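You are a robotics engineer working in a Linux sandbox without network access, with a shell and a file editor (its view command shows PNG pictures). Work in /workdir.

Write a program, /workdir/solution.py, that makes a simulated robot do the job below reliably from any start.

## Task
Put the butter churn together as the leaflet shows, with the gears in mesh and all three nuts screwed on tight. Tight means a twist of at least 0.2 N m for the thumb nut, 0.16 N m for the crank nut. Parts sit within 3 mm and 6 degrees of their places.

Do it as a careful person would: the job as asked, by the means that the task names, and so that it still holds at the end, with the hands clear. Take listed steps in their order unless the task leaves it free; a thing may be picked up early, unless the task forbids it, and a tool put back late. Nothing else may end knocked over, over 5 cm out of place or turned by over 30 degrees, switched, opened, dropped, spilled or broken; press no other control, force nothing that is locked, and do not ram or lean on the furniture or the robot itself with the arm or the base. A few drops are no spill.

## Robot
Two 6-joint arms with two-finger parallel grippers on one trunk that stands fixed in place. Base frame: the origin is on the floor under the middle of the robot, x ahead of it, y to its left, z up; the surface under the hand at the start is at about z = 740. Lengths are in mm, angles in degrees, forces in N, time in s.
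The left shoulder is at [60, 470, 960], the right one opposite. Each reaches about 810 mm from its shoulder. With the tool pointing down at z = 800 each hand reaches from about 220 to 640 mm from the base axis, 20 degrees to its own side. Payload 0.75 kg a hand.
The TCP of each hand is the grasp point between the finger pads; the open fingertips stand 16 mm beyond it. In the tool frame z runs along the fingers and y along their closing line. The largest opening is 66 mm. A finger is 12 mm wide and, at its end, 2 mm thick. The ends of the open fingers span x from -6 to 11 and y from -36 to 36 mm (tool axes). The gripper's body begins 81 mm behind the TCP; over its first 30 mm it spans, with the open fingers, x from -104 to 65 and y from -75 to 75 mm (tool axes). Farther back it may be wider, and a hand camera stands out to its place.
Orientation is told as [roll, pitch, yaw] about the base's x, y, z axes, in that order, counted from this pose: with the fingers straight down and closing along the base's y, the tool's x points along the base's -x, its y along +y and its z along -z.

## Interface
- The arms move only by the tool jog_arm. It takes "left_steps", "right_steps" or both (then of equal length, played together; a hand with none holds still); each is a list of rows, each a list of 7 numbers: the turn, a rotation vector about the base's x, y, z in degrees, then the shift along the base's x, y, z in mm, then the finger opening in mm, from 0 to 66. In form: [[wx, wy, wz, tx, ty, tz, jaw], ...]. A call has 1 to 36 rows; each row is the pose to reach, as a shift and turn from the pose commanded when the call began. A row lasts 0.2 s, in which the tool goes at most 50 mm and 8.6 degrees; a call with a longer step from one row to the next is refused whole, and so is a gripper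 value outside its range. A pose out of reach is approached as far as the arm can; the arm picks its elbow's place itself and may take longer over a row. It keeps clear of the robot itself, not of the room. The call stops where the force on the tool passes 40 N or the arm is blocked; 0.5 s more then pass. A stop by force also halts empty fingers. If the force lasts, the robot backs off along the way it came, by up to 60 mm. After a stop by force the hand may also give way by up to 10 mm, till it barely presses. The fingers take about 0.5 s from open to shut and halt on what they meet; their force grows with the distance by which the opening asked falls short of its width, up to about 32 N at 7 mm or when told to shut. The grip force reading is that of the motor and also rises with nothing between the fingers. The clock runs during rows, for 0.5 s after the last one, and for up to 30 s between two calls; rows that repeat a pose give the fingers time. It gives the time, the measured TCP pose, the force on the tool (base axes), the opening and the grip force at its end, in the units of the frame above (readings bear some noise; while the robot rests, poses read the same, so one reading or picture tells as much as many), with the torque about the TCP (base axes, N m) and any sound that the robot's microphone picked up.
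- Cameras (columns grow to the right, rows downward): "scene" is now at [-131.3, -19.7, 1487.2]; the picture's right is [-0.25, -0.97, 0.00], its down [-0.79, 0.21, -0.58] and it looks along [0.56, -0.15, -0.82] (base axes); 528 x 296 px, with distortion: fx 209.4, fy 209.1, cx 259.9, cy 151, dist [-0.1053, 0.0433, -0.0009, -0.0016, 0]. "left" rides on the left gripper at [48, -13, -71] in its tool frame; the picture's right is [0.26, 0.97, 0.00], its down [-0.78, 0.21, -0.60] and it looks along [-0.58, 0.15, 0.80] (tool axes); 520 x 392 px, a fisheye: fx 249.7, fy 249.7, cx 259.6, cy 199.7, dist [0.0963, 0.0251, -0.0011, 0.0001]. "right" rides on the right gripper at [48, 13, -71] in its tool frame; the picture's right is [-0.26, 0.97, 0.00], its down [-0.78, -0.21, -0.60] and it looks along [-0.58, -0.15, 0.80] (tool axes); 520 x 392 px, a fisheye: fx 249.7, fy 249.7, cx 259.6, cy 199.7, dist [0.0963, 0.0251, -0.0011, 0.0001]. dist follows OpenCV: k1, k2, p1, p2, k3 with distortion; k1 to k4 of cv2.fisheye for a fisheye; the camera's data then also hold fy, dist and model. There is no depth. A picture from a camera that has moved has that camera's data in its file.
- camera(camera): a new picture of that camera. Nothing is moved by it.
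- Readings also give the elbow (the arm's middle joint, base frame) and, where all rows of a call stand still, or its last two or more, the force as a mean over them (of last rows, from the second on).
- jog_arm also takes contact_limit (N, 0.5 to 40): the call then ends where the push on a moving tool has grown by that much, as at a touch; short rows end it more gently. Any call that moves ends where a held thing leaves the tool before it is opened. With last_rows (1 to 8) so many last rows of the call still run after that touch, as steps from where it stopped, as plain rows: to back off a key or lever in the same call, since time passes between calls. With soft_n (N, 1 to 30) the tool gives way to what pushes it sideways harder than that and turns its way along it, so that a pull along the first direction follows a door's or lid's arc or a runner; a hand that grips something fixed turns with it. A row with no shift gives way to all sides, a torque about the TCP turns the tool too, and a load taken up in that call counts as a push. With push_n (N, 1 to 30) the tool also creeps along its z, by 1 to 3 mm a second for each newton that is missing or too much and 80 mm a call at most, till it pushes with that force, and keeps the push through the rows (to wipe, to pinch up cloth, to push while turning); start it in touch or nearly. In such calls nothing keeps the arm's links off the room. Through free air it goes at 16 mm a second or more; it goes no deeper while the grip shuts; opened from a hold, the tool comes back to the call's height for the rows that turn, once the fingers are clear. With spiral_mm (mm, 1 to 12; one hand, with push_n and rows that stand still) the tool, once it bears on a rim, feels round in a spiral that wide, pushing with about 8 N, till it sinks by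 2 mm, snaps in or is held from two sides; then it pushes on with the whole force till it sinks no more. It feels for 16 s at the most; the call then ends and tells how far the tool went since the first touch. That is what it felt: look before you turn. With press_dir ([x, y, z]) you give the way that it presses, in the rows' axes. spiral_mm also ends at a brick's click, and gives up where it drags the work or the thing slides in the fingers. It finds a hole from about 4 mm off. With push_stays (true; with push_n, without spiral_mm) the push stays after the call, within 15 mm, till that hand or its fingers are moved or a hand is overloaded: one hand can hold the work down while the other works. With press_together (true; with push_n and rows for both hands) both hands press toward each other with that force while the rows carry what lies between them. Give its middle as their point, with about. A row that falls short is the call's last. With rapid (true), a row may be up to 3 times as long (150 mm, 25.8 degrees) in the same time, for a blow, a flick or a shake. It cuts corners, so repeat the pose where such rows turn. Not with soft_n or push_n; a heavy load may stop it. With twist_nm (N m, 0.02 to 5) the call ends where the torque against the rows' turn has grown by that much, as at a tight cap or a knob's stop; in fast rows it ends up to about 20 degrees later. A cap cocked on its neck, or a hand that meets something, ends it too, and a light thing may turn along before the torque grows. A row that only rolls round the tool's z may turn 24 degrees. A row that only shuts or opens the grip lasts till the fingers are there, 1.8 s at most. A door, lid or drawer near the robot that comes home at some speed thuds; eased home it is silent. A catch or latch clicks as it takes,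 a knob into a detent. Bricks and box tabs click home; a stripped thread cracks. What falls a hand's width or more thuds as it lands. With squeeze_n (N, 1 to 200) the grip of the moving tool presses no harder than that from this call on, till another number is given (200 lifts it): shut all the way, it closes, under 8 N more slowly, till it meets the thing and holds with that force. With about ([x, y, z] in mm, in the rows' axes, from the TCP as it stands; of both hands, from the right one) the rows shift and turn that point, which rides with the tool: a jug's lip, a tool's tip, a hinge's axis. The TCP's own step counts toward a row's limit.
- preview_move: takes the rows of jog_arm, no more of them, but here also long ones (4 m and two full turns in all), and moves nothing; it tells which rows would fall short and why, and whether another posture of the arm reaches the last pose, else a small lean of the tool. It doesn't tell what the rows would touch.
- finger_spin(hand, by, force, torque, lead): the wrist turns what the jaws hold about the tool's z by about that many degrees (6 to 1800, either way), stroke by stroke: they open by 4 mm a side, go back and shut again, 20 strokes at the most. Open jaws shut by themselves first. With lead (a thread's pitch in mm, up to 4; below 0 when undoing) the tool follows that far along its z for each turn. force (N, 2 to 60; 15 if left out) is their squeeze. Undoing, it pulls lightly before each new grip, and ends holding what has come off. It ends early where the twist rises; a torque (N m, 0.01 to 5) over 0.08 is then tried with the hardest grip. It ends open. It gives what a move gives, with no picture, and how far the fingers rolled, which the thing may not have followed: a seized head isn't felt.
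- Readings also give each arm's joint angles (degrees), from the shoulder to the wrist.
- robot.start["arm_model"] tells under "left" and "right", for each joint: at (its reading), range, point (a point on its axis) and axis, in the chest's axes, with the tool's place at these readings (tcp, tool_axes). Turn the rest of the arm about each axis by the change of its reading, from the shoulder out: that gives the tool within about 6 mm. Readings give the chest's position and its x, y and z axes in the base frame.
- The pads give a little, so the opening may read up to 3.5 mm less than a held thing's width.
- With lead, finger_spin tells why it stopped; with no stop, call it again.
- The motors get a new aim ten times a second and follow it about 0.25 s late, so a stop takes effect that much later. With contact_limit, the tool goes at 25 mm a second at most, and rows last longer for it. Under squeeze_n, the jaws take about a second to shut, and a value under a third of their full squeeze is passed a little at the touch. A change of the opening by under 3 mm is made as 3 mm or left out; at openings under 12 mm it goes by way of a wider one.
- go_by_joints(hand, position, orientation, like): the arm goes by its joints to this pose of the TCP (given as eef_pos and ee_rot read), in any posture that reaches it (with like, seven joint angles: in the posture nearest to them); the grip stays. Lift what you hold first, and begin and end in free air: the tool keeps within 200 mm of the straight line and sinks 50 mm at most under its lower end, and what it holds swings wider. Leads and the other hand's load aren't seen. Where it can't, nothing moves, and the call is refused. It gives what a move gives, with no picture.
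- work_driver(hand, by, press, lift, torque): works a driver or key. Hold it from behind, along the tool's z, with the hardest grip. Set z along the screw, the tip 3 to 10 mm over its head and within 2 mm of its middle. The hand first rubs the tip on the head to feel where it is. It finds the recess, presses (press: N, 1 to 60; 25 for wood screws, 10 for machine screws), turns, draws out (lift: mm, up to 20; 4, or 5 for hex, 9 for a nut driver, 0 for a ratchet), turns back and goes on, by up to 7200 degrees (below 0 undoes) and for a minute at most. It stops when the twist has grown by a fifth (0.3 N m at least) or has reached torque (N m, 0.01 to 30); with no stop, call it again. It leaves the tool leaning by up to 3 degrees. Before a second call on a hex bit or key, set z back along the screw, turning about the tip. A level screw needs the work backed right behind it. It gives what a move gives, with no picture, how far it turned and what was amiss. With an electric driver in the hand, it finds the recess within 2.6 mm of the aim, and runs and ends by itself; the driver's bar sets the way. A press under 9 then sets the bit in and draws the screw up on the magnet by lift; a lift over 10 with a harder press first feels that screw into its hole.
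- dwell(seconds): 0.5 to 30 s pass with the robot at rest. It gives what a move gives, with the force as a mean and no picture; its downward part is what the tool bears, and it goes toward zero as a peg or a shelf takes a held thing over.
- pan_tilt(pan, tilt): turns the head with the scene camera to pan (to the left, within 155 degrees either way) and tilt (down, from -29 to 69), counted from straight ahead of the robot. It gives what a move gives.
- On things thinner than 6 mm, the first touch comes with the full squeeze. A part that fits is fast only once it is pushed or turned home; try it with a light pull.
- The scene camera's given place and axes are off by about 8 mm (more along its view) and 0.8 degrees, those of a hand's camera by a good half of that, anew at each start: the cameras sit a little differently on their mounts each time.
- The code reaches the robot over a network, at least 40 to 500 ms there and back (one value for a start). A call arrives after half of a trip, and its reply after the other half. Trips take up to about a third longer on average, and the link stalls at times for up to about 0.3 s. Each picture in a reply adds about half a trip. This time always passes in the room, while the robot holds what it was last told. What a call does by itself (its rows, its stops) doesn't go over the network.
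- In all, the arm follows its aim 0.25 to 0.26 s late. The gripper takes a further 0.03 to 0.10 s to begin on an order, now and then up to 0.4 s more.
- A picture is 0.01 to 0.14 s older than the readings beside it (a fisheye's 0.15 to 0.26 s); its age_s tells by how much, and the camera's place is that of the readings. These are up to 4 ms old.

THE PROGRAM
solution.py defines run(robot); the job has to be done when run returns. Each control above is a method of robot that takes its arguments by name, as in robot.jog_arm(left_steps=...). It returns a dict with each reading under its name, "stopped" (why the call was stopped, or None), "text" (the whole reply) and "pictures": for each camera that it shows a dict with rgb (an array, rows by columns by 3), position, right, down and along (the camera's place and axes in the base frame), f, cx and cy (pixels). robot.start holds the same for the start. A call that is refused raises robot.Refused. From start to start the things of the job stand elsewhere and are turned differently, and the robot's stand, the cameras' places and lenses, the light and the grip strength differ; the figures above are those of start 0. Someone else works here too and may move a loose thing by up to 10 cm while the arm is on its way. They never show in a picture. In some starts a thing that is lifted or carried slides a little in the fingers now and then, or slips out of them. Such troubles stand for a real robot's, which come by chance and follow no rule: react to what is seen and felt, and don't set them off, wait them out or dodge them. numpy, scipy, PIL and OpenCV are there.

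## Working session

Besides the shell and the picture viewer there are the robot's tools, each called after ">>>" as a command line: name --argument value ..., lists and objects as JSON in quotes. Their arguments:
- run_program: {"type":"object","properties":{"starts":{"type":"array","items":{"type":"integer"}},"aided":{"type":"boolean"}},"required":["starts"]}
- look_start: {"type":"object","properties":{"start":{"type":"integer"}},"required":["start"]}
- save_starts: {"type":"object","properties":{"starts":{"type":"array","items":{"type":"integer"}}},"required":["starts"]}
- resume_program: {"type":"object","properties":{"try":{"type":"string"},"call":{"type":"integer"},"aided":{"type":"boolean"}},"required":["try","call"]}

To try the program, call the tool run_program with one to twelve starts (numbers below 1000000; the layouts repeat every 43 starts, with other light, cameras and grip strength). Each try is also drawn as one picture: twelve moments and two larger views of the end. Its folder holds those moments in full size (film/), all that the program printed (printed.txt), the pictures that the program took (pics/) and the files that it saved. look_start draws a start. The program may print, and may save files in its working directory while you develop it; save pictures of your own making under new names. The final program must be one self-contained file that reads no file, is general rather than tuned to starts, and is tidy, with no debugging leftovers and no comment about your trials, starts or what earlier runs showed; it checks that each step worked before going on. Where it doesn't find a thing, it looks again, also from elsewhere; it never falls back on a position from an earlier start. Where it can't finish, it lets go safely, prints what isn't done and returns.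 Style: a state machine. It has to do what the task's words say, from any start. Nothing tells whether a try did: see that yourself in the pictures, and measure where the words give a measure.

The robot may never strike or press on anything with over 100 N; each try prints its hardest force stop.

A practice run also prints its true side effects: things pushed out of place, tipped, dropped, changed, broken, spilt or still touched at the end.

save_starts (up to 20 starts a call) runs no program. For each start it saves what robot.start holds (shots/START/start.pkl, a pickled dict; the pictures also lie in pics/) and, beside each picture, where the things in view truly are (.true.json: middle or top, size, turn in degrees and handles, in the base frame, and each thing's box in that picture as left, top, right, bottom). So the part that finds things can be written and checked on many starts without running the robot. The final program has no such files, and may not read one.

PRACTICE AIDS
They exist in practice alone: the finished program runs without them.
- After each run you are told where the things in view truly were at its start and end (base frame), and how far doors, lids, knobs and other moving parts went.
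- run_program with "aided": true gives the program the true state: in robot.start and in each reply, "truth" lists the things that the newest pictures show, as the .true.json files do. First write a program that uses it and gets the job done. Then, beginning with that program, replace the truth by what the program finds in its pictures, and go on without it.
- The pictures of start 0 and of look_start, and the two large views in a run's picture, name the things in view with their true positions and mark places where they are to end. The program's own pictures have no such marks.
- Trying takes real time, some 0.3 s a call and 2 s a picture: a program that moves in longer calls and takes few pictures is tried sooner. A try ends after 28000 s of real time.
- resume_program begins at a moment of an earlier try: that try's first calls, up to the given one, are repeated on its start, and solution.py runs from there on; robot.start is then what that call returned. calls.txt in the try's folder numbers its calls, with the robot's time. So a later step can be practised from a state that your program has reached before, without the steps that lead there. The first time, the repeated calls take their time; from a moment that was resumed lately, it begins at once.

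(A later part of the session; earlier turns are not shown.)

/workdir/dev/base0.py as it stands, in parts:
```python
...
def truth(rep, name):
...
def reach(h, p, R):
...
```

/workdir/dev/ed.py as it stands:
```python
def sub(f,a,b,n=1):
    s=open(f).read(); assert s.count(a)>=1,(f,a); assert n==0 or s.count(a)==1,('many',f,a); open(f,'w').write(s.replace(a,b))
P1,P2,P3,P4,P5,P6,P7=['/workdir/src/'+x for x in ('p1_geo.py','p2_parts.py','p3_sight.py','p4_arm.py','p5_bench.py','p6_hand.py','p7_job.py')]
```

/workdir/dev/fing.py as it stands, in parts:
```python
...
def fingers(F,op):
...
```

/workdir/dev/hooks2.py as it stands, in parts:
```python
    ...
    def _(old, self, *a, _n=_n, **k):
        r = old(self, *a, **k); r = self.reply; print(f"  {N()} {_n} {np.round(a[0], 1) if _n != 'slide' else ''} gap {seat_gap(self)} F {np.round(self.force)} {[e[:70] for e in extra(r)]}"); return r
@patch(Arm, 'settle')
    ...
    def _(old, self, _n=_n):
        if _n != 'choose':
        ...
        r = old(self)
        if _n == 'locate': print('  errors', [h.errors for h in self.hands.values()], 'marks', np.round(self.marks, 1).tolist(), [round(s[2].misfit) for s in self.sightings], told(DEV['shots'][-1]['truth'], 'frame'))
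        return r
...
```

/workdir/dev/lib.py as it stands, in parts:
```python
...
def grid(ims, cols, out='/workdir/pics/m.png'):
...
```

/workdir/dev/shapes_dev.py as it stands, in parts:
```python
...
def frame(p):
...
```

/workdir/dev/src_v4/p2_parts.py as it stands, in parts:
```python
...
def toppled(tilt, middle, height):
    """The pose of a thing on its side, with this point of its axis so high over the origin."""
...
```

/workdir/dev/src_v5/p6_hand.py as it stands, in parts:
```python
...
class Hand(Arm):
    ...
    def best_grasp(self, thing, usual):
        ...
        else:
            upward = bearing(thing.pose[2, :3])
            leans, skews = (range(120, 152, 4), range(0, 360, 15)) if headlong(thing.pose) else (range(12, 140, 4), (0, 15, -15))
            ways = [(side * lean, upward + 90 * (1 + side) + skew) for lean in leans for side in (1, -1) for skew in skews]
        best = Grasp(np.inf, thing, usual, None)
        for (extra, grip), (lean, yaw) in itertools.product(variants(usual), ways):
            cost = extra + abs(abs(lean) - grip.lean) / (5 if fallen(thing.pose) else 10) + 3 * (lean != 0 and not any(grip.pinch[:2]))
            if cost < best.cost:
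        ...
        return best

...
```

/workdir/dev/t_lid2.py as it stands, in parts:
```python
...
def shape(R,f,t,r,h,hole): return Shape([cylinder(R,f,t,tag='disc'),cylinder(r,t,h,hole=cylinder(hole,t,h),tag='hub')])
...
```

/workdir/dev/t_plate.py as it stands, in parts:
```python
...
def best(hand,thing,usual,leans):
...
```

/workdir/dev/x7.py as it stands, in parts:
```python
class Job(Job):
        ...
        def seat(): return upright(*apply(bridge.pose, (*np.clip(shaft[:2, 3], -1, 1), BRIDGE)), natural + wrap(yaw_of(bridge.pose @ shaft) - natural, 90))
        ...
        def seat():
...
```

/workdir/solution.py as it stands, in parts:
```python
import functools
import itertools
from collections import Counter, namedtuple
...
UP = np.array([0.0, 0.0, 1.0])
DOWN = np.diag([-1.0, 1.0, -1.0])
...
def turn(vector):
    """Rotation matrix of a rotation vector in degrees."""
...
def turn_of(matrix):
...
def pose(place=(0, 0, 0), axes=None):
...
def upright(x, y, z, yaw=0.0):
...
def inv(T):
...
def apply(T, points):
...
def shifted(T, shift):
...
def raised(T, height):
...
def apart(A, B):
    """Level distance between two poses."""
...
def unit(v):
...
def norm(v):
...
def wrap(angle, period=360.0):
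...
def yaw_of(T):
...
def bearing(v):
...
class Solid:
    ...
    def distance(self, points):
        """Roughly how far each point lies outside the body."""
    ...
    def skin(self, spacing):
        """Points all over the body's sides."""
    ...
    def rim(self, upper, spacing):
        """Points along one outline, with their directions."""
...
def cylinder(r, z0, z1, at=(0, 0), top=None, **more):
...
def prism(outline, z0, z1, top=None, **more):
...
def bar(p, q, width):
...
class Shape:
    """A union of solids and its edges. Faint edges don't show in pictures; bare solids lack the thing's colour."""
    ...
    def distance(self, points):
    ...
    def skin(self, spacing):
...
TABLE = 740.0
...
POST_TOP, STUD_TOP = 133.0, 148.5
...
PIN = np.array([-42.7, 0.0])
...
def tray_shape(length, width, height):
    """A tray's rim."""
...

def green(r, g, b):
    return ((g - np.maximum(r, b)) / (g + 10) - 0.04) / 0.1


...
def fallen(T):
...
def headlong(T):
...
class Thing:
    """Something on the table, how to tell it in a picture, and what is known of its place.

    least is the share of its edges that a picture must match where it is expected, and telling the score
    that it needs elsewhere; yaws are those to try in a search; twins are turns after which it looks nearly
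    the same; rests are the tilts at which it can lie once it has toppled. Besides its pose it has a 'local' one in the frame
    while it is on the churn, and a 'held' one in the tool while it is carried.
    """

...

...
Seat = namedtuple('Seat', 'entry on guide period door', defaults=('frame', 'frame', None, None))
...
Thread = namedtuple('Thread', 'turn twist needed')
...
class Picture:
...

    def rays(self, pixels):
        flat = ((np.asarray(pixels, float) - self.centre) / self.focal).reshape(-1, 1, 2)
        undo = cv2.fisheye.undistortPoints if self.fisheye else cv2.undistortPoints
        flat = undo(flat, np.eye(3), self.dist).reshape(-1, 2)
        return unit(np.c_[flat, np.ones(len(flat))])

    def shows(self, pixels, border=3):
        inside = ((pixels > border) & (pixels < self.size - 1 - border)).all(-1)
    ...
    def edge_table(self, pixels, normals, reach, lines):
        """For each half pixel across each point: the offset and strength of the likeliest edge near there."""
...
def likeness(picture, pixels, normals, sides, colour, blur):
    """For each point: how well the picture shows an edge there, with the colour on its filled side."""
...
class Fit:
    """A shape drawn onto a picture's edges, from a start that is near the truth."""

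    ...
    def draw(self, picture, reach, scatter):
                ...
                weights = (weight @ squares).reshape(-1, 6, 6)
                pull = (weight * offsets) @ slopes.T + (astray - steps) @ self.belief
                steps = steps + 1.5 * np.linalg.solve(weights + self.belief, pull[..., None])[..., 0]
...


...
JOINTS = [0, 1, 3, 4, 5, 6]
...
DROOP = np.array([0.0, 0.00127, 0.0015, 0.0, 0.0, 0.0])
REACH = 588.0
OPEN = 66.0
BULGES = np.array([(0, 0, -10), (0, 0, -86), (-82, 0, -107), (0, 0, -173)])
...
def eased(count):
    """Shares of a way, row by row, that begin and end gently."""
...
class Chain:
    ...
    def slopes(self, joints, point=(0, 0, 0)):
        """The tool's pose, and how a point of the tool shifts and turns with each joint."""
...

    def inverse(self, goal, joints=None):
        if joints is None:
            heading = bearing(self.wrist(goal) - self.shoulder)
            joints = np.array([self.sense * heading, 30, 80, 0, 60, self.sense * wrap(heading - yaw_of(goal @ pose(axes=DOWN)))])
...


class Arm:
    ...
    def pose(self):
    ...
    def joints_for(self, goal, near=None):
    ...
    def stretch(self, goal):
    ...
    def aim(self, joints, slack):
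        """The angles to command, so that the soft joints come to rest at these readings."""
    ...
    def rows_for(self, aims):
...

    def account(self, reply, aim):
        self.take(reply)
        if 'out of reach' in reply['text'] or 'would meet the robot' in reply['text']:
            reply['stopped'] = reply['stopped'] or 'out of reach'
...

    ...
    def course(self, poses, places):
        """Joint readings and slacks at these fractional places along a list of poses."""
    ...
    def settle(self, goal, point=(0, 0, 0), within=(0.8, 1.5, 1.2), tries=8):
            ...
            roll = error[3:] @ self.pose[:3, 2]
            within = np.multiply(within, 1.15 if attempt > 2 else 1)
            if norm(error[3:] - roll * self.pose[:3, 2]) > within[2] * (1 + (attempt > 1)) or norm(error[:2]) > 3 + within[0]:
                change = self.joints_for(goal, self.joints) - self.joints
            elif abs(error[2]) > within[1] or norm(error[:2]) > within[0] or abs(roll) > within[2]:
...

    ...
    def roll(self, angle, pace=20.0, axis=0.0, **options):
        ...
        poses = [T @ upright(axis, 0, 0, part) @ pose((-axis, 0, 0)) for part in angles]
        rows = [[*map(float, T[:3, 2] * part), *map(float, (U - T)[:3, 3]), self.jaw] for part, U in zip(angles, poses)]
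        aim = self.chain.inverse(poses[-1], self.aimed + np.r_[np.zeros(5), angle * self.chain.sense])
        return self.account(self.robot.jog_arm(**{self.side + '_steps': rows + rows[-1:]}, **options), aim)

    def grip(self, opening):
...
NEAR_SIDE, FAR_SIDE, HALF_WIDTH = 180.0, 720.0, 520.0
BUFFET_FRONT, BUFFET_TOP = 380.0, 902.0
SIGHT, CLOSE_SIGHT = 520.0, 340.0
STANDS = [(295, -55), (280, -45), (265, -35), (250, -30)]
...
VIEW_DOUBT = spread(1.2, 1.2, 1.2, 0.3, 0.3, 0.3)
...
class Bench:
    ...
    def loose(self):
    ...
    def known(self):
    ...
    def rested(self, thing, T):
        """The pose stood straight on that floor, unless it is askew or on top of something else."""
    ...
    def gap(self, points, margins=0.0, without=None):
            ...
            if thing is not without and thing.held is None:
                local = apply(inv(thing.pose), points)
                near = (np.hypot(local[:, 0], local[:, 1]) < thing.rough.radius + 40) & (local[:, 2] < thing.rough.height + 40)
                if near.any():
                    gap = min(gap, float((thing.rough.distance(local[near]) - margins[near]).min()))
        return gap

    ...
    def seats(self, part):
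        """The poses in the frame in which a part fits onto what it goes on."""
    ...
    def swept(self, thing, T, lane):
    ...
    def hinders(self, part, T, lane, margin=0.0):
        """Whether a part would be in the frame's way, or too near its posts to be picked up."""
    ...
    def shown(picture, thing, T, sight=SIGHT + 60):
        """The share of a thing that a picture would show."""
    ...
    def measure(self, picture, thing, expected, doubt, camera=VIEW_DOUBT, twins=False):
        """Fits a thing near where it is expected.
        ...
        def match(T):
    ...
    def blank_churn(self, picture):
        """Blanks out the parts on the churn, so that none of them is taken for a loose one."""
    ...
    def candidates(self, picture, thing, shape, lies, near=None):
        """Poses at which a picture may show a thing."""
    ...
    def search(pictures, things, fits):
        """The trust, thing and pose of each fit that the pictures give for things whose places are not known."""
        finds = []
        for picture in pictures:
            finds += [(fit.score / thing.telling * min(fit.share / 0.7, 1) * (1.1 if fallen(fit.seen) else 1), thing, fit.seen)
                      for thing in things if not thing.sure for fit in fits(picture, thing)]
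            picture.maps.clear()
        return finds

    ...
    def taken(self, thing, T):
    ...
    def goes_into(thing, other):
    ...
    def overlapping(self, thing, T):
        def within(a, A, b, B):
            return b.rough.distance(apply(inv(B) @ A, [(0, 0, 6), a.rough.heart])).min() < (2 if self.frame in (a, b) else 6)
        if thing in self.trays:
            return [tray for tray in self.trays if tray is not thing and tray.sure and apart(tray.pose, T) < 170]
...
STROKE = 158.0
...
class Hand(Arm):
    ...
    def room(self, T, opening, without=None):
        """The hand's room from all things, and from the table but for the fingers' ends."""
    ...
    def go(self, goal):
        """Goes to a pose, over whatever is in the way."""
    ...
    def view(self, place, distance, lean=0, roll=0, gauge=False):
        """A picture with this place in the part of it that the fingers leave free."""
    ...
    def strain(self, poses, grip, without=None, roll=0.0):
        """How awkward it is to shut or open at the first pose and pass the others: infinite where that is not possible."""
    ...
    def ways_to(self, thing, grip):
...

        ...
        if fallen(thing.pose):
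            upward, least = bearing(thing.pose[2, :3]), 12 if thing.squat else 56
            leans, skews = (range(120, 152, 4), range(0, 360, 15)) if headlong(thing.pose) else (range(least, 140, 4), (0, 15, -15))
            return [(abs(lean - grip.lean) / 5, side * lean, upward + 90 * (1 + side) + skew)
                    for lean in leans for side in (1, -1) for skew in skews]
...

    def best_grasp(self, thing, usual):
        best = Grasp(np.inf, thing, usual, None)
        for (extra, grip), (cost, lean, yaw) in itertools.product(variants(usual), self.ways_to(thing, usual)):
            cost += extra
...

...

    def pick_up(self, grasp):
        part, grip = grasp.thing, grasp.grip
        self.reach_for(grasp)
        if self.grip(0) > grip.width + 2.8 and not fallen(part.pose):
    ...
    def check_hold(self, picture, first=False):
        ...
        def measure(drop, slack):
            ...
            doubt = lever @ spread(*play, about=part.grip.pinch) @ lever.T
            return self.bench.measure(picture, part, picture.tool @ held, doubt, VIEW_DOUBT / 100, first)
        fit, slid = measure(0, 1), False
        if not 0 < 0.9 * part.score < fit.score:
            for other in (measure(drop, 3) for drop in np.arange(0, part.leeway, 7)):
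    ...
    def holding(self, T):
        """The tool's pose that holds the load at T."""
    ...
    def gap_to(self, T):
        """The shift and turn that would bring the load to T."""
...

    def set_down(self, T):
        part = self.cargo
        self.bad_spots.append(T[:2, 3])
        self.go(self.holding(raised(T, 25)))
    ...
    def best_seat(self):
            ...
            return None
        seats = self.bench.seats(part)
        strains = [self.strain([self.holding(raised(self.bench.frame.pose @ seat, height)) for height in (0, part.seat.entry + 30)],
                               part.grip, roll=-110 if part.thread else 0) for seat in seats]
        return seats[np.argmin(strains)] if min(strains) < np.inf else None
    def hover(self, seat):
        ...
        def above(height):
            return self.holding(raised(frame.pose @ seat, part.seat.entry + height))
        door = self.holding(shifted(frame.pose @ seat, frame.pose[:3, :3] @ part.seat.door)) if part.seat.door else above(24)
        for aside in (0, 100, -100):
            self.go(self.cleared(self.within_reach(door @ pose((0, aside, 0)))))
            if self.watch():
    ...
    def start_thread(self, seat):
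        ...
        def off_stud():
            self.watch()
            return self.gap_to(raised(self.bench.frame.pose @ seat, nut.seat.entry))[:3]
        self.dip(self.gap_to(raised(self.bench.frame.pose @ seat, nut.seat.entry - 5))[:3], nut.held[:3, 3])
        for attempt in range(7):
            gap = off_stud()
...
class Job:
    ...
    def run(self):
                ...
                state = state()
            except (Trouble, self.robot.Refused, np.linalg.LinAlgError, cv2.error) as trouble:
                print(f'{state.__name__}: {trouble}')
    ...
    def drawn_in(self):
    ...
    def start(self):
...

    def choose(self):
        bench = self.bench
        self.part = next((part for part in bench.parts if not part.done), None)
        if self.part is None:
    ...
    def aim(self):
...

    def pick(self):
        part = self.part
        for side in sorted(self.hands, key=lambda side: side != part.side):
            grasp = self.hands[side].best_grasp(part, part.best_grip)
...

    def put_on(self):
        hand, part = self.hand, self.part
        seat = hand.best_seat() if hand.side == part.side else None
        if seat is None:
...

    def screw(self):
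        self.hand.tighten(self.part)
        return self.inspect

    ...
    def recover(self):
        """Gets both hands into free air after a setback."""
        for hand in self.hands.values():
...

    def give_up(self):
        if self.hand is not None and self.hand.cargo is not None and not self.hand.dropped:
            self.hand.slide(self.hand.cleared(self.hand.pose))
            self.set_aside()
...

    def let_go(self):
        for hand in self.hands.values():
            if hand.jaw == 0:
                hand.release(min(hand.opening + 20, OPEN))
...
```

```bash
cd /workdir/dev; cat > unused.py <<'EOF'
import ast, collections
src=open('../solution.py').read(); t=ast.parse(src)
load=collections.Counter(); store=collections.defaultdict(list)
for n in ast.walk(t):
    if isinstance(n,ast.Name): (load.update([n.id]) if isinstance(n.ctx,ast.Load) else store[n.id].append(n.lineno))
    elif isinstance(n,ast.Attribute): (load.update([n.attr]) if isinstance(n.ctx,ast.Load) else store[n.attr].append(n.lineno))
    elif isinstance(n,(ast.FunctionDef,ast.ClassDef)): store[n.name].append(n.lineno)
    elif isinstance(n,ast.alias): store[(n.asname or n.name)].append(n.lineno)
print({k:v for k,v in store.items() if not load[k] and not k.startswith('_')})
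for f in ast.walk(t):
    if isinstance(f,ast.FunctionDef):
        used={n.id for n in ast.walk(f) if isinstance(n,ast.Name) and isinstance(n.ctx,ast.Load)}
        un=[a.arg for a in f.args.args+f.args.kwonlyargs if a.arg not in used and a.arg!='self']+[n.id for n in ast.walk(f) if isinstance(n,ast.Name) and isinstance(n.ctx,ast.Store) and n.id not in used and n.id!='_']
        if un: print(f.name,f.lineno,un)
print([f.name for f in ast.walk(t) if isinstance(f,ast.FunctionDef) and not ast.get_docstring(f) and f.end_lineno-f.lineno>=9 and f.name!='__init__'])
EOF
python3 unused.py; grep -n "misfit\|\.force\|\.rgb\|self.pixels\|\.matched" ../solution.py | cut -c1-140; for f in ../src/p*.py; do awk -v f=$(basename $f) 'length>120 {print f":"NR": "$0}' $f; done
```

```text
{'force': [918]}
wood 415 ['g']
white 419 ['g']
['inverse', 'best_grasp', 'pick_up', 'set_down', 'run', 'choose', 'pick', 'put_on']
572:        self.rgb = np.ascontiguousarray(data['rgb'])
573:        self.image = cv2.GaussianBlur(self.rgb.astype(np.float32), (0, 0), 0.6)
580:        self.size = np.array(self.rgb.shape[1::-1])
581:        self.free = np.ones(self.rgb.shape[:2], np.uint8)
793:        self.matched = (self.strength > 5) & (np.abs(self.offsets) < 0.9)
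794:        self.support = float(self.matched.mean())
802:        self.pixels, normals = picture.normals(apply(T, self.points), self.directions @ T[:3, :3].T)
804:        slopes = ((moved - self.pixels) * normals).sum(-1) / PROBE
806:        places, strengths = picture.edge_table(self.pixels, normals, reach, self.tags == 'line')
918:        self.opening, self.force = read['opening'], np.array(read['ft_force'])
1149:            def misfit(values):
1152:            error = misfit(state[index])
1153:            J = np.array([misfit(state[index] + step) - error for step in 0.01 * np.eye(11)]).T / 0.01
1156:            fit.misfit = float(error @ trust @ error)
1157:            trust = trust / np.sqrt(1 + fit.misfit / 20)
p1_geo.py:201:     low, high = (np.c_[at[0] + k * np.cos(a), at[1] + k * np.sin(a), np.full(len(a), z)] for k, z in ((r, z0), (top, z1)))
p2_parts.py:24:     return Shape([cylinder(50, 0.5, 100, tag='wall')], 2.5, clear=True, lines=[(50.3, height) for height in (30, 50, 70)])
p2_parts.py:78:                   prism(bar((9, 0), knob, 12.4), 0, 5.5, tag='arm'), prism(bar((-9, 0), weight, 12.4), 0, 5.5, tag='arm'),
p2_parts.py:115:                         cylinder(45, -230, -111).skin(25)] + [prism(k * body, -111, -81).skin(20) for k in (1, 0.75, 0.5)])
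p2_parts.py:171:     the same; rests are the tilts at which it can lie once it has toppled. Besides its pose it has a 'local' one in the frame
p2_parts.py:202: # 'yaws' is None where any will do; 'pinch' is the point of the tool that meets the part; 'high' is the tips' height beside a rim.
p2_parts.py:237:         return self.grip._replace(tip=self.shape.waist - 5.5, top=0, opening=44, width=2 * self.shape.radius - 2, high=None)
p2_parts.py:279:              place=(*PIN, POST_TOP + 37.2), seat=Seat(6.9, 'large gear', 'large gear'), thread=Thread(1920, 0.26, 0.16))]
p3_sight.py:243:         soft = np.linalg.cholesky(np.linalg.inv(6 * slopes @ slopes.T / count + self.belief * scatter ** 2 + 1e-9 * np.eye(6)))
p3_sight.py:247:                 steps = np.vstack([steps, np.resize(steps, (60, 6)) + width * self.random.standard_normal((60, 6)) @ soft.T])
p3_sight.py:253:                 merits = (clear * np.exp(-offsets ** 2)).sum(1) - 0.15 * ((astray - steps) @ self.belief * (astray - steps)).sum(1)
p4_arm.py:32:         self.tool = pose(np.array(model['tcp']) + chest, Rotation.from_matrix(np.array(model['tool_axes']).T).as_matrix())
p4_arm.py:54:         return sum(-mass * np.cross(axes, place - points)[:, 2] * (np.arange(6) <= link) for link, mass, place in masses)
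p4_arm.py:62:             joints = np.array([self.sense * heading, 30, 80, 0, 60, self.sense * wrap(heading - yaw_of(goal @ pose(axes=DOWN)))])
p4_arm.py:87:         read = {name: reply[f'{self.side}_{name}'] for name in ('eef_pos', 'ee_rot', 'joint angles', 'opening', 'ft_force')}
p4_arm.py:96:         return joints + errors[:6] + np.r_[0, errors[6:], 0, 0, 0] * (self.chain.load(joints) - (0, 800, 350, 0, 0, 0)) / 1000
p4_arm.py:134:         return [[*map(float, turn_of(T[:3, :3] @ origin[:3, :3].T)), *map(float, (T - origin)[:3, 3]), self.jaw] for T in poses]
p4_arm.py:163:         self.account(self.robot.go_by_joints(hand=self.side, position=T[:3, 3].tolist(), orientation=angles.tolist()), aim)
p4_arm.py:173:         return [pose(start[:3, 3] + share * (goal - start)[:3, 3], turn((0, 0, share * yaw)) @ turn(share * tilt) @ start[:3, :3])
p4_arm.py:190:         reply = self.account(self.robot.jog_arm(**{self.side + '_steps': self.rows_for(aims + aims[-1:] * hold)}), aims[-1])
p4_arm.py:227:             if norm(error[3:] - roll * self.pose[:3, 2]) > within[2] * (1 + (attempt > 1)) or norm(error[:2]) > 3 + within[0]:
p5_bench.py:34:         self.trays = [Thing('tray', tray_shape(*size), white, 0.65, 1.9, range(0, 180, 6)) for size in ((245, 270, 14), (118, 355, 20))]
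p5_bench.py:55:         hollows = [tray.shape.solids[0].hole.distance(apply(inv(tray.pose), [(*place, TABLE)])) for tray in self.trays if tray.sure]
p5_bench.py:71:                 near = (np.hypot(local[:, 0], local[:, 1]) < thing.rough.radius + 40) & (local[:, 2] < thing.rough.height + 40)
p5_bench.py:112:             corners = [start, shifted(start, (x - start[0, 3], 0, 0)), upright(x, y, TABLE, 180 * round(yaw_of(start) / 180))]
p5_bench.py:127:         return np.linalg.norm((posts - T[:3, 3])[:, :2], axis=1).min() < 105 + margin or on_table and self.swept(part, T, lane)
p5_bench.py:133:         spots = np.mgrid[NEAR_SIDE:FAR_SIDE:step, -HALF_WIDTH:HALF_WIDTH:step, :1].reshape(3, -1).T + (0, self.middle, TABLE)
p5_bench.py:159:             return float(likeness(picture, pixels, normals, sides, thing.colour, 1).sum() / max(picture.shows(pixels).sum(), 1))
p5_bench.py:235:         return [T for T in poses if self.shown(picture, thing, T) > (0.5 if thing in self.trays else 0.7) and not self.taken(thing, T)]
p5_bench.py:238:         """Poses at which a picture may show the paddle with its foot beside the socket and its shaft on the jar's rim."""
p5_bench.py:242:             lies = [upright(0, 0, 0, heading) @ leaning @ upright(0, 0, 0, yaw) for heading in range(0, 360, 15) for yaw in (0, 30, 60)]
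p5_bench.py:249:         return [self.measure(picture, thing, T, doubt) for T in self.candidates(picture, thing, thing.rough, lies, near)]
p5_bench.py:268:             finds += [(fit.score / thing.telling * min(fit.share / 0.7, 1) * (1.1 if fallen(fit.seen) else 1), thing, fit.seen)
p5_bench.py:282:         """Notes the finds that deserve more trust than the least, the best first; a place that misled before counts less."""
p5_bench.py:297:             return b.rough.distance(apply(inv(B) @ A, [(0, 0, 6), a.rough.heart])).min() < (2 if self.frame in (a, b) else 6)
p5_bench.py:300:         return [other for other in self.known() if other is not thing and other not in self.trays and T[2, 3] < TABLE + 60
p5_bench.py:301:                 and not self.goes_into(thing, other) and (within(thing, T, other, other.pose) or within(other, other.pose, thing, T))]
p5_bench.py:307:         thing.pose, thing.sure = upright(*T[:2, 3], TABLE, yaw_of(T)) if thing in self.trays else self.rested(thing, T), True
p6_hand.py:101:         """How awkward it is to shut or open at the first pose and pass the others: infinite where that is not possible."""
p6_hand.py:104:         shutting = min(self.room(poses[0], opening, without) for opening in (grip.width + 2, (grip.width + grip.opening) / 2))
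p6_hand.py:107:         room, joints = min(shutting + 4, *(self.room(T, grip.opening, without) for T in poses)), self.joints_for(poses[0])
p6_hand.py:126:             leans, skews = (range(120, 152, 4), range(0, 360, 15)) if headlong(thing.pose) else (range(least, 140, 4), (0, 15, -15))
p6_hand.py:130:         return [((abs(lean) - grip.lean) / 10 + 3 * (lean != 0 and not any(grip.pinch[:2])) + 5 * (not 0 <= lean < 45), lean, yaw)
p6_hand.py:178:         """Sees how the load lies in the fingers. It may have slid or swung; a nut, once lifted, can only slide straight down."""
p6_hand.py:226:         """A pose for the load that leaves room around it and that the taker reaches with ease: upright, if that can be."""
p6_hand.py:237:                 easy = taker.stretch(pose(T[:3, 3] + (part.grip.tip + 90) * UP, taker.axes(T[:3, 3], part.grip.lean))) < REACH - 25
p6_hand.py:238:                 if cost < best[0] and easy and bench.gap(apply(T, part.skin)) > 25 and not bench.hinders(part, T, lane, 12):
p6_hand.py:264:         """Brings the churn's place up to date by one of its parts, if that shows. A glimpse of the frame can only refine it."""
p6_hand.py:288:         strains = [self.strain([self.holding(raised(self.bench.frame.pose @ seat, height)) for height in (0, part.seat.entry + 30)],
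p6_hand.py:293:         """Brings the load to just above where it meets its seat; where it hides the churn, the camera looks from the side."""
p6_hand.py:298:         door = self.holding(shifted(frame.pose @ seat, frame.pose[:3, :3] @ part.seat.door)) if part.seat.door else above(24)
p6_hand.py:385:         """Opens, rolls back well above the bridge and shuts again. A firm grip lies deeper, with the nut in the middle of the pads."""
p6_hand.py:408:         """Turns on in small steps till the nut is tight or the fingers slide over its knurl; gives the greatest twist."""
p6_hand.py:411:         while most < nut.thread.twist and borne < 70 and self.joints[5] < STROKE - 12 and self.opening > nut.grip.width - 2:
p7_job.py:81:         aims = {hand: [hand.aim(*row) for row in zip(*hand.course([hand.pose, goal], eased(count)))] for hand, goal in goals.items()}
p7_job.py:118:             self.part = next((part for part in bench.loose() if part.pose is not None and bench.hinders(part, part.pose, lane)), None)
p7_job.py:151:                     picture = hand.view((x, self.bench.middle + hand.sign * y, TABLE), 330, roll=hand.sign * roll + twist)
p7_job.py:164:         """Slides the frame by its posts to where both hands reach it from above. Toed in, the hands stay clear of each other."""
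p7_job.py:176:         holds = {hand: inv(upright(*frame.pose[:2, 3], TABLE, yaw_of(frame.pose))) @ hand.pose for hand in self.hands.values()}
p7_job.py:280:             return self.put_on if self.bench.frame.sure and self.drawn_in() and self.setbacks[self.part] % 2 else self.set_aside
```

```bash
cd /workdir/dev; rm -rf src_v6; cp -r ../src src_v6; grep -n "\.rays(" ../src/*.py hooks*.py show.py lib.py t_lie.py | cut -c1-80; cat > e.py <<'EOF'
from ed import *
# ---- p1
sub(P1, "import functools\n", '''"""Puts the butter churn together as its leaflet shows.

The job is a state machine (class Job). It finds the frame and by it calibrates both arms, surveys the table, and
draws the frame to where both hands reach it from above. Then, for each part in the leaflet's order:

    aim -> find -> pick -> put_on -> (screw) -> inspect

Things are found by fitting models of their shapes to the edges in the cameras' pictures. A step that did not work
raises Trouble, which leads to 'recover' and another try, and after too many of them to 'give_up'.

Lengths are in mm, angles in degrees and twists in N m; a pose is a 4 by 4 matrix.
"""

import functools
''')
sub(P1, """    low, high = (np.c_[at[0] + k * np.cos(a), at[1] + k * np.sin(a), np.full(len(a), z)] for k, z in ((r, z0), (top, z1)))
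""", """    low, high = (np.c_[at[0] + k * np.cos(a), at[1] + k * np.sin(a), np.full(len(a), z)]
                 for k, z in ((r, z0), (top, z1)))
""")
# ---- p2
sub(P2, """    return Shape([cylinder(50, 0.5, 100, tag='wall')], 2.5, clear=True, lines=[(50.3, height) for height in (30, 50, 70)])
""", """    marks = [(50.3, height) for height in (30, 50, 70)]
    return Shape([cylinder(50, 0.5, 100, tag='wall')], 2.5, clear=True, lines=marks)
""")
sub(P2, """                  prism(bar((9, 0), knob, 12.4), 0, 5.5, tag='arm'), prism(bar((-9, 0), weight, 12.4), 0, 5.5, tag='arm'),
""", """                  prism(bar((9, 0), knob, 12.4), 0, 5.5, tag='arm'),
                  prism(bar((-9, 0), weight, 12.4), 0, 5.5, tag='arm'),
""")
sub(P2, """                        cylinder(45, -230, -111).skin(25)] + [prism(k * body, -111, -81).skin(20) for k in (1, 0.75, 0.5)])
""", """                        cylinder(45, -230, -111).skin(25),
                        *(prism(scale * body, -111, -81).skin(20) for scale in (1, 0.75, 0.5))])
""")
sub(P2, """    least is the share of its edges that a picture must match where it is expected, and telling the score
    that it needs elsewhere; yaws are those to try in a search; twins are turns after which it looks nearly
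    the same; rests are the tilts at which it can lie once it has toppled. Besides its pose it has a 'local' one in the frame
    while it is on the churn, and a 'held' one in the tool while it is carried.
""", """    'least' is the share of its edges that a picture must match where it is expected, and 'telling' the score
    that it needs elsewhere; 'yaws' are those to try in a search; 'twins' are turns after which it looks nearly
    the same; 'rests' are the tilts at which it can lie once it has toppled. Besides its pose it has a 'local'
    one in the frame while it is on the churn, and a 'held' one in the tool while it is carried.
""")
sub(P2, """# 'yaws' is None where any will do; 'pinch' is the point of the tool that meets the part; 'high' is the tips' height beside a rim.
""", """# 'yaws' is None where any will do; 'pinch' is the point of the tool that meets the part; 'high' is the tips'
# height beside a tray's rim.
""")
sub(P2, """        return self.grip._replace(tip=self.shape.waist - 5.5, top=0, opening=44, width=2 * self.shape.radius - 2, high=None)
""", """        width = 2 * self.shape.radius - 2
        return self.grip._replace(tip=self.shape.waist - 5.5, top=0, opening=44, width=width, high=None)
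""")
sub(P2, """             place=(*PIN, POST_TOP + 37.2), seat=Seat(6.9, 'large gear', 'large gear'), thread=Thread(1920, 0.26, 0.16))]
""", """             place=(*PIN, POST_TOP + 37.2), seat=Seat(6.9, 'large gear', 'large gear'),
             thread=Thread(1920, 0.26, 0.16))]
""")
sub(P2, "def green(r, g, b):\n", "# How well a pixel has a colour: not at all at 0, fully at 1.\n\ndef green(r, g, b):\n")
# ---- p3
sub(P3, '''    def rays(self, pixels):
        flat = ((np.asarray(pixels, float) - self.centre) / self.focal).reshape(-1, 1, 2)
        undo = cv2.fisheye.undistortPoints if self.fisheye else cv2.undistortPoints
        flat = undo(flat, np.eye(3), self.dist).reshape(-1, 2)
        return unit(np.c_[flat, np.ones(len(flat))])

''', '')
sub(P3, """        soft = np.linalg.cholesky(np.linalg.inv(6 * slopes @ slopes.T / count + self.belief * scatter ** 2 + 1e-9 * np.eye(6)))
""", """        stiffness = 6 * slopes @ slopes.T / count + self.belief * scatter ** 2 + 1e-9 * np.eye(6)
        soft = np.linalg.cholesky(np.linalg.inv(stiffness))
""")
sub(P3, """                steps = np.vstack([steps, np.resize(steps, (60, 6)) + width * self.random.standard_normal((60, 6)) @ soft.T])
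""", """                noise = width * self.random.standard_normal((60, 6)) @ soft.T
                steps = np.vstack([steps, np.resize(steps, (60, 6)) + noise])
""")
sub(P3, """                merits = (clear * np.exp(-offsets ** 2)).sum(1) - 0.15 * ((astray - steps) @ self.belief * (astray - steps)).sum(1)
""", """                tether = (astray - steps) @ self.belief
                merits = (clear * np.exp(-offsets ** 2)).sum(1) - 0.15 * (tether * (astray - steps)).sum(1)
""")
sub(P3, "pull = (weight * offsets) @ slopes.T + (astray - steps) @ self.belief", "pull = (weight * offsets) @ slopes.T + tether")
sub(P3, """        self.matched = (self.strength > 5) & (np.abs(self.offsets) < 0.9)
        self.support = float(self.matched.mean())
""", """        self.support = float(np.mean((self.strength > 5) & (np.abs(self.offsets) < 0.9)))
""")
sub(P3, "self.pixels, normals = picture", "pixels, normals = picture"); sub(P3, "moved - self.pixels", "moved - pixels"); sub(P3, "edge_table(self.pixels", "edge_table(pixels")
sub(P3, '''"""A shape drawn onto a picture's edges, from a start that is near the truth."""''', '''"""A shape drawn onto a picture's edges from a start near by; 'support' is the share of its edges that match."""''')
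# ---- p4
sub(P4, """        self.tool = pose(np.array(model['tcp']) + chest, Rotation.from_matrix(np.array(model['tool_axes']).T).as_matrix())
""", """        tool_axes = Rotation.from_matrix(np.array(model['tool_axes']).T).as_matrix()
        self.tool = pose(np.array(model['tcp']) + chest, tool_axes)
""")
sub(P4, """        return sum(-mass * np.cross(axes, place - points)[:, 2] * (np.arange(6) <= link) for link, mass, place in masses)
""", """        return sum(-mass * np.cross(axes, place - points)[:, 2] * (np.arange(6) <= link)
                   for link, mass, place in masses)
""")
sub(P4, """    def inverse(self, goal, joints=None):
""", '''    def inverse(self, goal, joints=None):
        """The angles that put the tool at a goal, near these ones or else with the elbow up."""
''')
sub(P4, """            joints = np.array([self.sense * heading, 30, 80, 0, 60, self.sense * wrap(heading - yaw_of(goal @ pose(axes=DOWN)))])
""", """            roll = wrap(heading - yaw_of(goal @ pose(axes=DOWN)))
            joints = np.array([self.sense * heading, 30, 80, 0, 60, self.sense * roll])
""")
sub(P4, """        read = {name: reply[f'{self.side}_{name}'] for name in ('eef_pos', 'ee_rot', 'joint angles', 'opening', 'ft_force')}
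        axes = Rotation.from_euler('xyz', read['ee_rot'], degrees=True).as_matrix() @ DOWN
        self.joints = self.chain.inverse(pose(read['eef_pos'], axes), np.array(read['joint angles'])[JOINTS])
        self.opening, self.force = read['opening'], np.array(read['ft_force'])
        self.twist = float(axes[:, 2] @ reply[self.side + '_ft_torque'])
""", """        place, rotation, joints, self.opening, torque = (
            reply[f'{self.side}_{name}'] for name in ('eef_pos', 'ee_rot', 'joint angles', 'opening', 'ft_torque'))
        axes = Rotation.from_euler('xyz', rotation, degrees=True).as_matrix() @ DOWN
        self.joints = self.chain.inverse(pose(place, axes), np.array(joints)[JOINTS])
        self.twist = float(axes[:, 2] @ torque)
""")
sub(P4, """        return joints + errors[:6] + np.r_[0, errors[6:], 0, 0, 0] * (self.chain.load(joints) - (0, 800, 350, 0, 0, 0)) / 1000
""", """        give = np.r_[0, errors[6:], 0, 0, 0] * (self.chain.load(joints) - USUAL_LOAD) / 1000
        return joints + errors[:6] + give
""")
sub(P4, "REACH = 588.0\n", "USUAL_LOAD = np.array([0, 800, 350, 0, 0, 0])\nREACH = 588.0\n")
sub(P4, """        return [[*map(float, turn_of(T[:3, :3] @ origin[:3, :3].T)), *map(float, (T - origin)[:3, 3]), self.jaw] for T in poses]
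""", """        return [np.r_[turn_of(T[:3, :3] @ origin[:3, :3].T), (T - origin)[:3, 3], self.jaw].tolist() for T in poses]
""")
sub(P4, """        rows = [[*map(float, T[:3, 2] * part), *map(float, (U - T)[:3, 3]), self.jaw] for part, U in zip(angles, poses)]
""", """        rows = [np.r_[T[:3, 2] * part, (U - T)[:3, 3], self.jaw].tolist() for part, U in zip(angles, poses)]
""")
sub(P4, """        self.account(self.robot.go_by_joints(hand=self.side, position=T[:3, 3].tolist(), orientation=angles.tolist()), aim)
""", """        reply = self.robot.go_by_joints(hand=self.side, position=T[:3, 3].tolist(), orientation=angles.tolist())
        self.account(reply, aim)
""")
sub(P4, """        return [pose(start[:3, 3] + share * (goal - start)[:3, 3], turn((0, 0, share * yaw)) @ turn(share * tilt) @ start[:3, :3])
""", """        return [pose(start[:3, 3] + share * (goal - start)[:3, 3],
                     turn((0, 0, share * yaw)) @ turn(share * tilt) @ start[:3, :3])
""")
sub(P4, """        reply = self.account(self.robot.jog_arm(**{self.side + '_steps': self.rows_for(aims + aims[-1:] * hold)}), aims[-1])
""", """        rows = self.rows_for(aims + aims[-1:] * hold)
        reply = self.account(self.robot.jog_arm(**{self.side + '_steps': rows}), aims[-1])
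""")
sub(P4, """            within = np.multiply(within, 1.15 if attempt > 2 else 1)
            if norm(error[3:] - roll * self.pose[:3, 2]) > within[2] * (1 + (attempt > 1)) or norm(error[:2]) > 3 + within[0]:
""", """            lean = norm(error[3:] - roll * self.pose[:3, 2])
            within = np.multiply(within, 1.15 if attempt > 2 else 1)
            if lean > within[2] * (1 + (attempt > 1)) or norm(error[:2]) > 3 + within[0]:
""")
sub(P4, """            fit.misfit = float(error @ trust @ error)
            trust = trust / np.sqrt(1 + fit.misfit / 20)
""", """            trust = trust / np.sqrt(1 + error @ trust @ error / 20)
""")
sub(P4, """    def account(self, reply, aim):
""", '''    def account(self, reply, aim):
        """Takes in the reply to a move that ended with this aim, and checks that the load is still held."""
''')
# ---- p5
sub(P5, """        self.trays = [Thing('tray', tray_shape(*size), white, 0.65, 1.9, range(0, 180, 6)) for size in ((245, 270, 14), (118, 355, 20))]
""", """        self.trays = [Thing('tray', tray_shape(*size), white, 0.65, 1.9, range(0, 180, 6)) for size in TRAY_SIZES]
""")
sub(P5, "SIGHT, CLOSE_SIGHT", "TRAY_SIZES = [(245, 270, 14), (118, 355, 20)]\nSIGHT, CLOSE_SIGHT")
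sub(P5, """        hollows = [tray.shape.solids[0].hole.distance(apply(inv(tray.pose), [(*place, TABLE)])) for tray in self.trays if tray.sure]
""", """        hollows = [tray.shape.solids[0].hole.distance(apply(inv(tray.pose), [(*place, TABLE)]))
                   for tray in self.trays if tray.sure]
""")
sub(P5, """                local = apply(inv(thing.pose), points)
                near = (np.hypot(local[:, 0], local[:, 1]) < thing.rough.radius + 40) & (local[:, 2] < thing.rough.height + 40)
                if near.any():
                    gap = min(gap, float((thing.rough.distance(local[near]) - margins[near]).min()))
""", """                local, shape = apply(inv(thing.pose), points), thing.rough
                near = (np.hypot(local[:, 0], local[:, 1]) < shape.radius + 40) & (local[:, 2] < shape.height + 40)
                if near.any():
                    gap = min(gap, float((shape.distance(local[near]) - margins[near]).min()))
""")
sub(P5, """            corners = [start, shifted(start, (x - start[0, 3], 0, 0)), upright(x, y, TABLE, 180 * round(yaw_of(start) / 180))]
""", """            stand = upright(x, y, TABLE, 180 * round(yaw_of(start) / 180))
            corners = [start, shifted(start, (x - start[0, 3], 0, 0)), stand]
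""")
sub(P5, """        return np.linalg.norm((posts - T[:3, 3])[:, :2], axis=1).min() < 105 + margin or on_table and self.swept(part, T, lane)
""", """        cramped = np.linalg.norm((posts - T[:3, 3])[:, :2], axis=1).min() < 105 + margin
        return cramped or on_table and self.swept(part, T, lane)
""")
sub(P5, """        spots = np.mgrid[NEAR_SIDE:FAR_SIDE:step, -HALF_WIDTH:HALF_WIDTH:step, :1].reshape(3, -1).T + (0, self.middle, TABLE)
""", """        grid = np.mgrid[NEAR_SIDE:FAR_SIDE:step, -HALF_WIDTH:HALF_WIDTH:step, :1]
        spots = grid.reshape(3, -1).T + (0, self.middle, TABLE)
""")
sub(P5, """            return float(likeness(picture, pixels, normals, sides, thing.colour, 1).sum() / max(picture.shows(pixels).sum(), 1))
""", """            likenesses = likeness(picture, pixels, normals, sides, thing.colour, 1)
            return float(likenesses.sum() / max(picture.shows(pixels).sum(), 1))
""")
sub(P5, """        return [T for T in poses if self.shown(picture, thing, T) > (0.5 if thing in self.trays else 0.7) and not self.taken(thing, T)]
""", """        least = 0.5 if thing in self.trays else 0.7
        return [T for T in poses if self.shown(picture, thing, T) > least and not self.taken(thing, T)]
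""")
sub(P5, "Poses at which a picture may show the paddle with its foot beside the socket and its shaft on the jar's rim.", "Poses at which a picture may show the paddle with its foot beside the socket, leaning on the jar's rim.")
sub(P5, """            lies = [upright(0, 0, 0, heading) @ leaning @ upright(0, 0, 0, yaw) for heading in range(0, 360, 15) for yaw in (0, 30, 60)]
""", """            lies = [upright(0, 0, 0, heading) @ leaning @ upright(0, 0, 0, yaw)
                    for heading in range(0, 360, 15) for yaw in (0, 30, 60)]
""")
sub(P5, """        return [self.measure(picture, thing, T, doubt) for T in self.candidates(picture, thing, thing.rough, lies, near)]
""", """        poses = self.candidates(picture, thing, thing.rough, lies, near)
        return [self.measure(picture, thing, T, doubt) for T in poses]
""")
sub(P5, """        finds = []
        for picture in pictures:
            finds += [(fit.score / thing.telling * min(fit.share / 0.7, 1) * (1.1 if fallen(fit.seen) else 1), thing, fit.seen)
                      for thing in things if not thing.sure for fit in fits(picture, thing)]
""", """        def trust(thing, fit):
            return fit.score / thing.telling * min(fit.share / 0.7, 1) * (1.1 if fallen(fit.seen) else 1)

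        finds = []
        for picture in pictures:
            finds += [(trust(thing, fit), thing, fit.seen)
                      for thing in things if not thing.sure for fit in fits(picture, thing)]
""")
sub(P5, "Notes the finds that deserve more trust than the least, the best first; a place that misled before counts less.", "Notes the finds that deserve enough trust, the best first; a place that misled before counts less.")
sub(P5, """        def within(a, A, b, B):
            return b.rough.distance(apply(inv(B) @ A, [(0, 0, 6), a.rough.heart])).min() < (2 if self.frame in (a, b) else 6)
        if thing""", '''        """The things whose room this one would take at T."""
        def within(a, A, b, B):
            gap = b.rough.distance(apply(inv(B) @ A, [(0, 0, 6), a.rough.heart])).min()
            return gap < (2 if self.frame in (a, b) else 6)

        if thing''')
sub(P5, """        return [other for other in self.known() if other is not thing and other not in self.trays and T[2, 3] < TABLE + 60
                and not self.goes_into(thing, other) and (within(thing, T, other, other.pose) or within(other, other.pose, thing, T))]
""", """        return [other for other in self.known()
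                if other not in (thing, *self.trays) and T[2, 3] < TABLE + 60 and not self.goes_into(thing, other)
                and (within(thing, T, other, other.pose) or within(other, other.pose, thing, T))]
""")
sub(P5, """        thing.pose, thing.sure = upright(*T[:2, 3], TABLE, yaw_of(T)) if thing in self.trays else self.rested(thing, T), True
""", """        thing.pose = upright(*T[:2, 3], TABLE, yaw_of(T)) if thing in self.trays else self.rested(thing, T)
        thing.sure = True
""")
# ---- p6
sub(P6, "How awkward it is to shut or open at the first pose and pass the others: infinite where that is not possible.", "How awkward it is to shut or open at the first pose and pass the others; infinite if it can't be done.")
sub(P6, """        shutting = min(self.room(poses[0], opening, without) for opening in (grip.width + 2, (grip.width + grip.opening) / 2))
""", """        openings = (grip.width + 2, (grip.width + grip.opening) / 2)
        shutting = min(self.room(poses[0], opening, without) for opening in openings)
""")
sub(P6, """        room, joints = min(shutting + 4, *(self.room(T, grip.opening, without) for T in poses)), self.joints_for(poses[0])
""", """        room = min(shutting + 4, *(self.room(T, grip.opening, without) for T in poses))
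        joints = self.joints_for(poses[0])
""")
sub(P6, """            upward, least = bearing(thing.pose[2, :3]), 12 if thing.squat else 56
            leans, skews = (range(120, 152, 4), range(0, 360, 15)) if headlong(thing.pose) else (range(least, 140, 4), (0, 15, -15))
""", """            upward = bearing(thing.pose[2, :3])
            if headlong(thing.pose):
                leans, skews = range(120, 152, 4), range(0, 360, 15)
            else:
                leans, skews = range(12 if thing.squat else 56, 140, 4), (0, 15, -15)
""")
sub(P6, """        return [((abs(lean) - grip.lean) / 10 + 3 * (lean != 0 and not any(grip.pinch[:2])) + 5 * (not 0 <= lean < 45), lean, yaw)
""", """        on_axis = not any(grip.pinch[:2])
        return [((abs(lean) - grip.lean) / 10 + 3 * (on_axis and lean != 0) + 5 * (not 0 <= lean < 45), lean, yaw)
""")
sub(P6, """    def best_grasp(self, thing, usual):
""", '''    def best_grasp(self, thing, usual):
        """The least awkward grasp, unlike those that failed at this place; its tool is None if there is none."""
''')
sub(P6, """    def pick_up(self, grasp):
""", '''    def pick_up(self, grasp):
        """Takes a part and lifts it. Fingers that stop too wide have caught on something, and shut again higher up."""
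''')
sub(P6, """    def set_down(self, T):
""", '''    def set_down(self, T):
        """Lowers the load till it goes no farther, and lets go."""
''')
sub(P6, "Sees how the load lies in the fingers. It may have slid or swung; a nut, once lifted, can only slide straight down.", "Sees how the load lies in the fingers. It may have slid or swung; a lifted nut can only slide down.")
sub(P6, "A pose for the load that leaves room around it and that the taker reaches with ease: upright, if that can be.", "A pose for the load, upright if that can be, with room around it and within the taker's easy reach.")
sub(P6, """                easy = taker.stretch(pose(T[:3, 3] + (part.grip.tip + 90) * UP, taker.axes(T[:3, 3], part.grip.lean))) < REACH - 25
                if cost < best[0] and easy and bench.gap(apply(T, part.skin)) > 25 and not bench.hinders(part, T, lane, 12):
""", """                above = pose(T[:3, 3] + (part.grip.tip + 90) * UP, taker.axes(T[:3, 3], part.grip.lean))
                if (cost < best[0] and taker.stretch(above) < REACH - 25 and bench.gap(apply(T, part.skin)) > 25
                        and not bench.hinders(part, T, lane, 12)):
""")
sub(P6, "Brings the churn's place up to date by one of its parts, if that shows. A glimpse of the frame can only refine it.", "Updates the churn's place by one of its parts, if that shows. A glimpse of the frame only refines it.")
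sub(P6, """        seats = self.bench.seats(part)
        strains = [self.strain([self.holding(raised(self.bench.frame.pose @ seat, height)) for height in (0, part.seat.entry + 30)],
""", """        seats, heights = self.bench.seats(part), (0, part.seat.entry + 30)
        strains = [self.strain([self.holding(raised(self.bench.frame.pose @ seat, height)) for height in heights],
""")
sub(P6, "Brings the load to just above where it meets its seat; where it hides the churn, the camera looks from the side.", "Brings the load to just above its seat; where it hides the churn, the camera looks from the side.")
sub(P6, """            return self.holding(raised(frame.pose @ seat, part.seat.entry + height))
        door = self.holding(shifted(frame.pose @ seat, frame.pose[:3, :3] @ part.seat.door)) if part.seat.door else above(24)
""", """            return self.holding(raised(frame.pose @ seat, part.seat.entry + height))

        door = shifted(above(-part.seat.entry), frame.pose[:3, :3] @ part.seat.door) if part.seat.door else above(24)
""")
sub(P6, "Opens, rolls back well above the bridge and shuts again. A firm grip lies deeper, with the nut in the middle of the pads.", "Opens, rolls back well above the bridge and shuts again; a firm grip has the nut in the pads' middle.")
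sub(P6, "Turns on in small steps till the nut is tight or the fingers slide over its knurl; gives the greatest twist.", "Turns on in small steps till the nut is tight or the fingers slide on it; gives the greatest twist.")
sub(P6, """        while most < nut.thread.twist and borne < 70 and self.joints[5] < STROKE - 12 and self.opening > nut.grip.width - 2:
""", """        while (most < nut.thread.twist and borne < 70 and self.joints[5] < STROKE - 12
               and self.opening > nut.grip.width - 2):
""")
sub(P6, """            return self.bench.measure(picture, part, picture.tool @ held, doubt, VIEW_DOUBT / 100, first)
        fit,""", """            return self.bench.measure(picture, part, picture.tool @ held, doubt, VIEW_DOUBT / 100, first)

        fit,""")
sub(P6, """            return self.gap_to(raised(self.bench.frame.pose @ seat, nut.seat.entry))[:3]
        self.dip""", """            return self.gap_to(raised(self.bench.frame.pose @ seat, nut.seat.entry))[:3]

        self.dip""")
# ---- p7
sub(P7, """        aims = {hand: [hand.aim(*row) for row in zip(*hand.course([hand.pose, goal], eased(count)))] for hand, goal in goals.items()}
""", """        aims = {hand: [hand.aim(*row) for row in zip(*hand.course([hand.pose, goal], eased(count)))]
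                for hand, goal in goals.items()}
""")
sub(P7, """            self.part = next((part for part in bench.loose() if part.pose is not None and bench.hinders(part, part.pose, lane)), None)
""", """            self.part = next((part for part in bench.loose()
                              if part.pose is not None and bench.hinders(part, part.pose, lane)), None)
""")
sub(P7, """                    picture = hand.view((x, self.bench.middle + hand.sign * y, TABLE), 330, roll=hand.sign * roll + twist)
                    pictures.append(self.bench.blank_churn(picture))
""", """                    place = (x, self.bench.middle + hand.sign * y, TABLE)
                    pictures.append(self.bench.blank_churn(hand.view(place, 330, roll=hand.sign * roll + twist)))
""")
sub(P7, "Slides the frame by its posts to where both hands reach it from above. Toed in, the hands stay clear of each other.", "Slides the frame by its posts to where both hands reach it from above. The hands toe in, to stay apart.")
sub(P7, """        holds = {hand: inv(upright(*frame.pose[:2, 3], TABLE, yaw_of(frame.pose))) @ hand.pose for hand in self.hands.values()}
""", """        start = upright(*frame.pose[:2, 3], TABLE, yaw_of(frame.pose))
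        holds = {hand: inv(start) @ hand.pose for hand in self.hands.values()}
""")
sub(P7, """            return self.put_on if self.bench.frame.sure and self.drawn_in() and self.setbacks[self.part] % 2 else self.set_aside
""", """            try_again = self.bench.frame.sure and self.drawn_in() and self.setbacks[self.part] % 2
            return self.put_on if try_again else self.set_aside
""")
sub(P7, "np.linalg.LinAlgError, cv2.error", "ValueError, cv2.error")
sub(P7, "    def choose(self):\n", '    def choose(self):\n        """Picks the next thing to do. Parts that lie in the frame\'s way are moved before it is drawn in."""\n')
sub(P7, "    def pick(self):\n", '    def pick(self):\n        """Takes the part with its own hand, or with the other one to bring it nearer."""\n')
sub(P7, "    def put_on(self):\n", '    def put_on(self):\n        """Puts the part on the churn; one that is held badly for that is set down and taken anew."""\n')
sub(P7, "    def screw(self):\n", '    def screw(self):\n        """Runs the nut down its thread and tightens it."""\n')
sub(P7, "    def give_up(self):\n", '    def give_up(self):\n        """Puts down what is held."""\n')
sub(P7, "    def let_go(self):\n", '    def let_go(self):\n        """Opens the hands that are still shut."""\n')
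sub(P7, '"""Gets both hands into free air after a setback."""', '"""Gets both hands into free air after a setback. A held part is tried again and taken anew by turns."""')
EOF
python3 e.py && python3 mk.py final && python3 unused.py; awk 'length>120 {print NR": "$0}' ../solution.py
sed -i 's/{np.round(self.force)}/{np.round(self.reply[self.side + "_ft_force"])}/; s/\[round(s\[2\].misfit) for s in self.sightings\], //' hooks2.py; grep -n "misfit\|self.force" hooks*.py | cut -c1-100; grep -n "F {" hooks2.py | cut -c1-260
```

```text
2278 lines
{}
wood 434 ['g']
white 438 ['g']
['run']
68:        r = old(self, *a, **k); r = self.reply; print(f"  {N()} {_n} {np.round(a[0], 1) if _n != 'slide' else ''} gap {seat_gap(self)} F {np.round(self.reply[self.side + "_ft_force"])} {[e[:70] for e in extra(r)]}"); return r
```

```bash
cd /workdir/dev; python3 mk.py dev "job.setbacks[job.part]>=5"
```

```text
2447 lines
```

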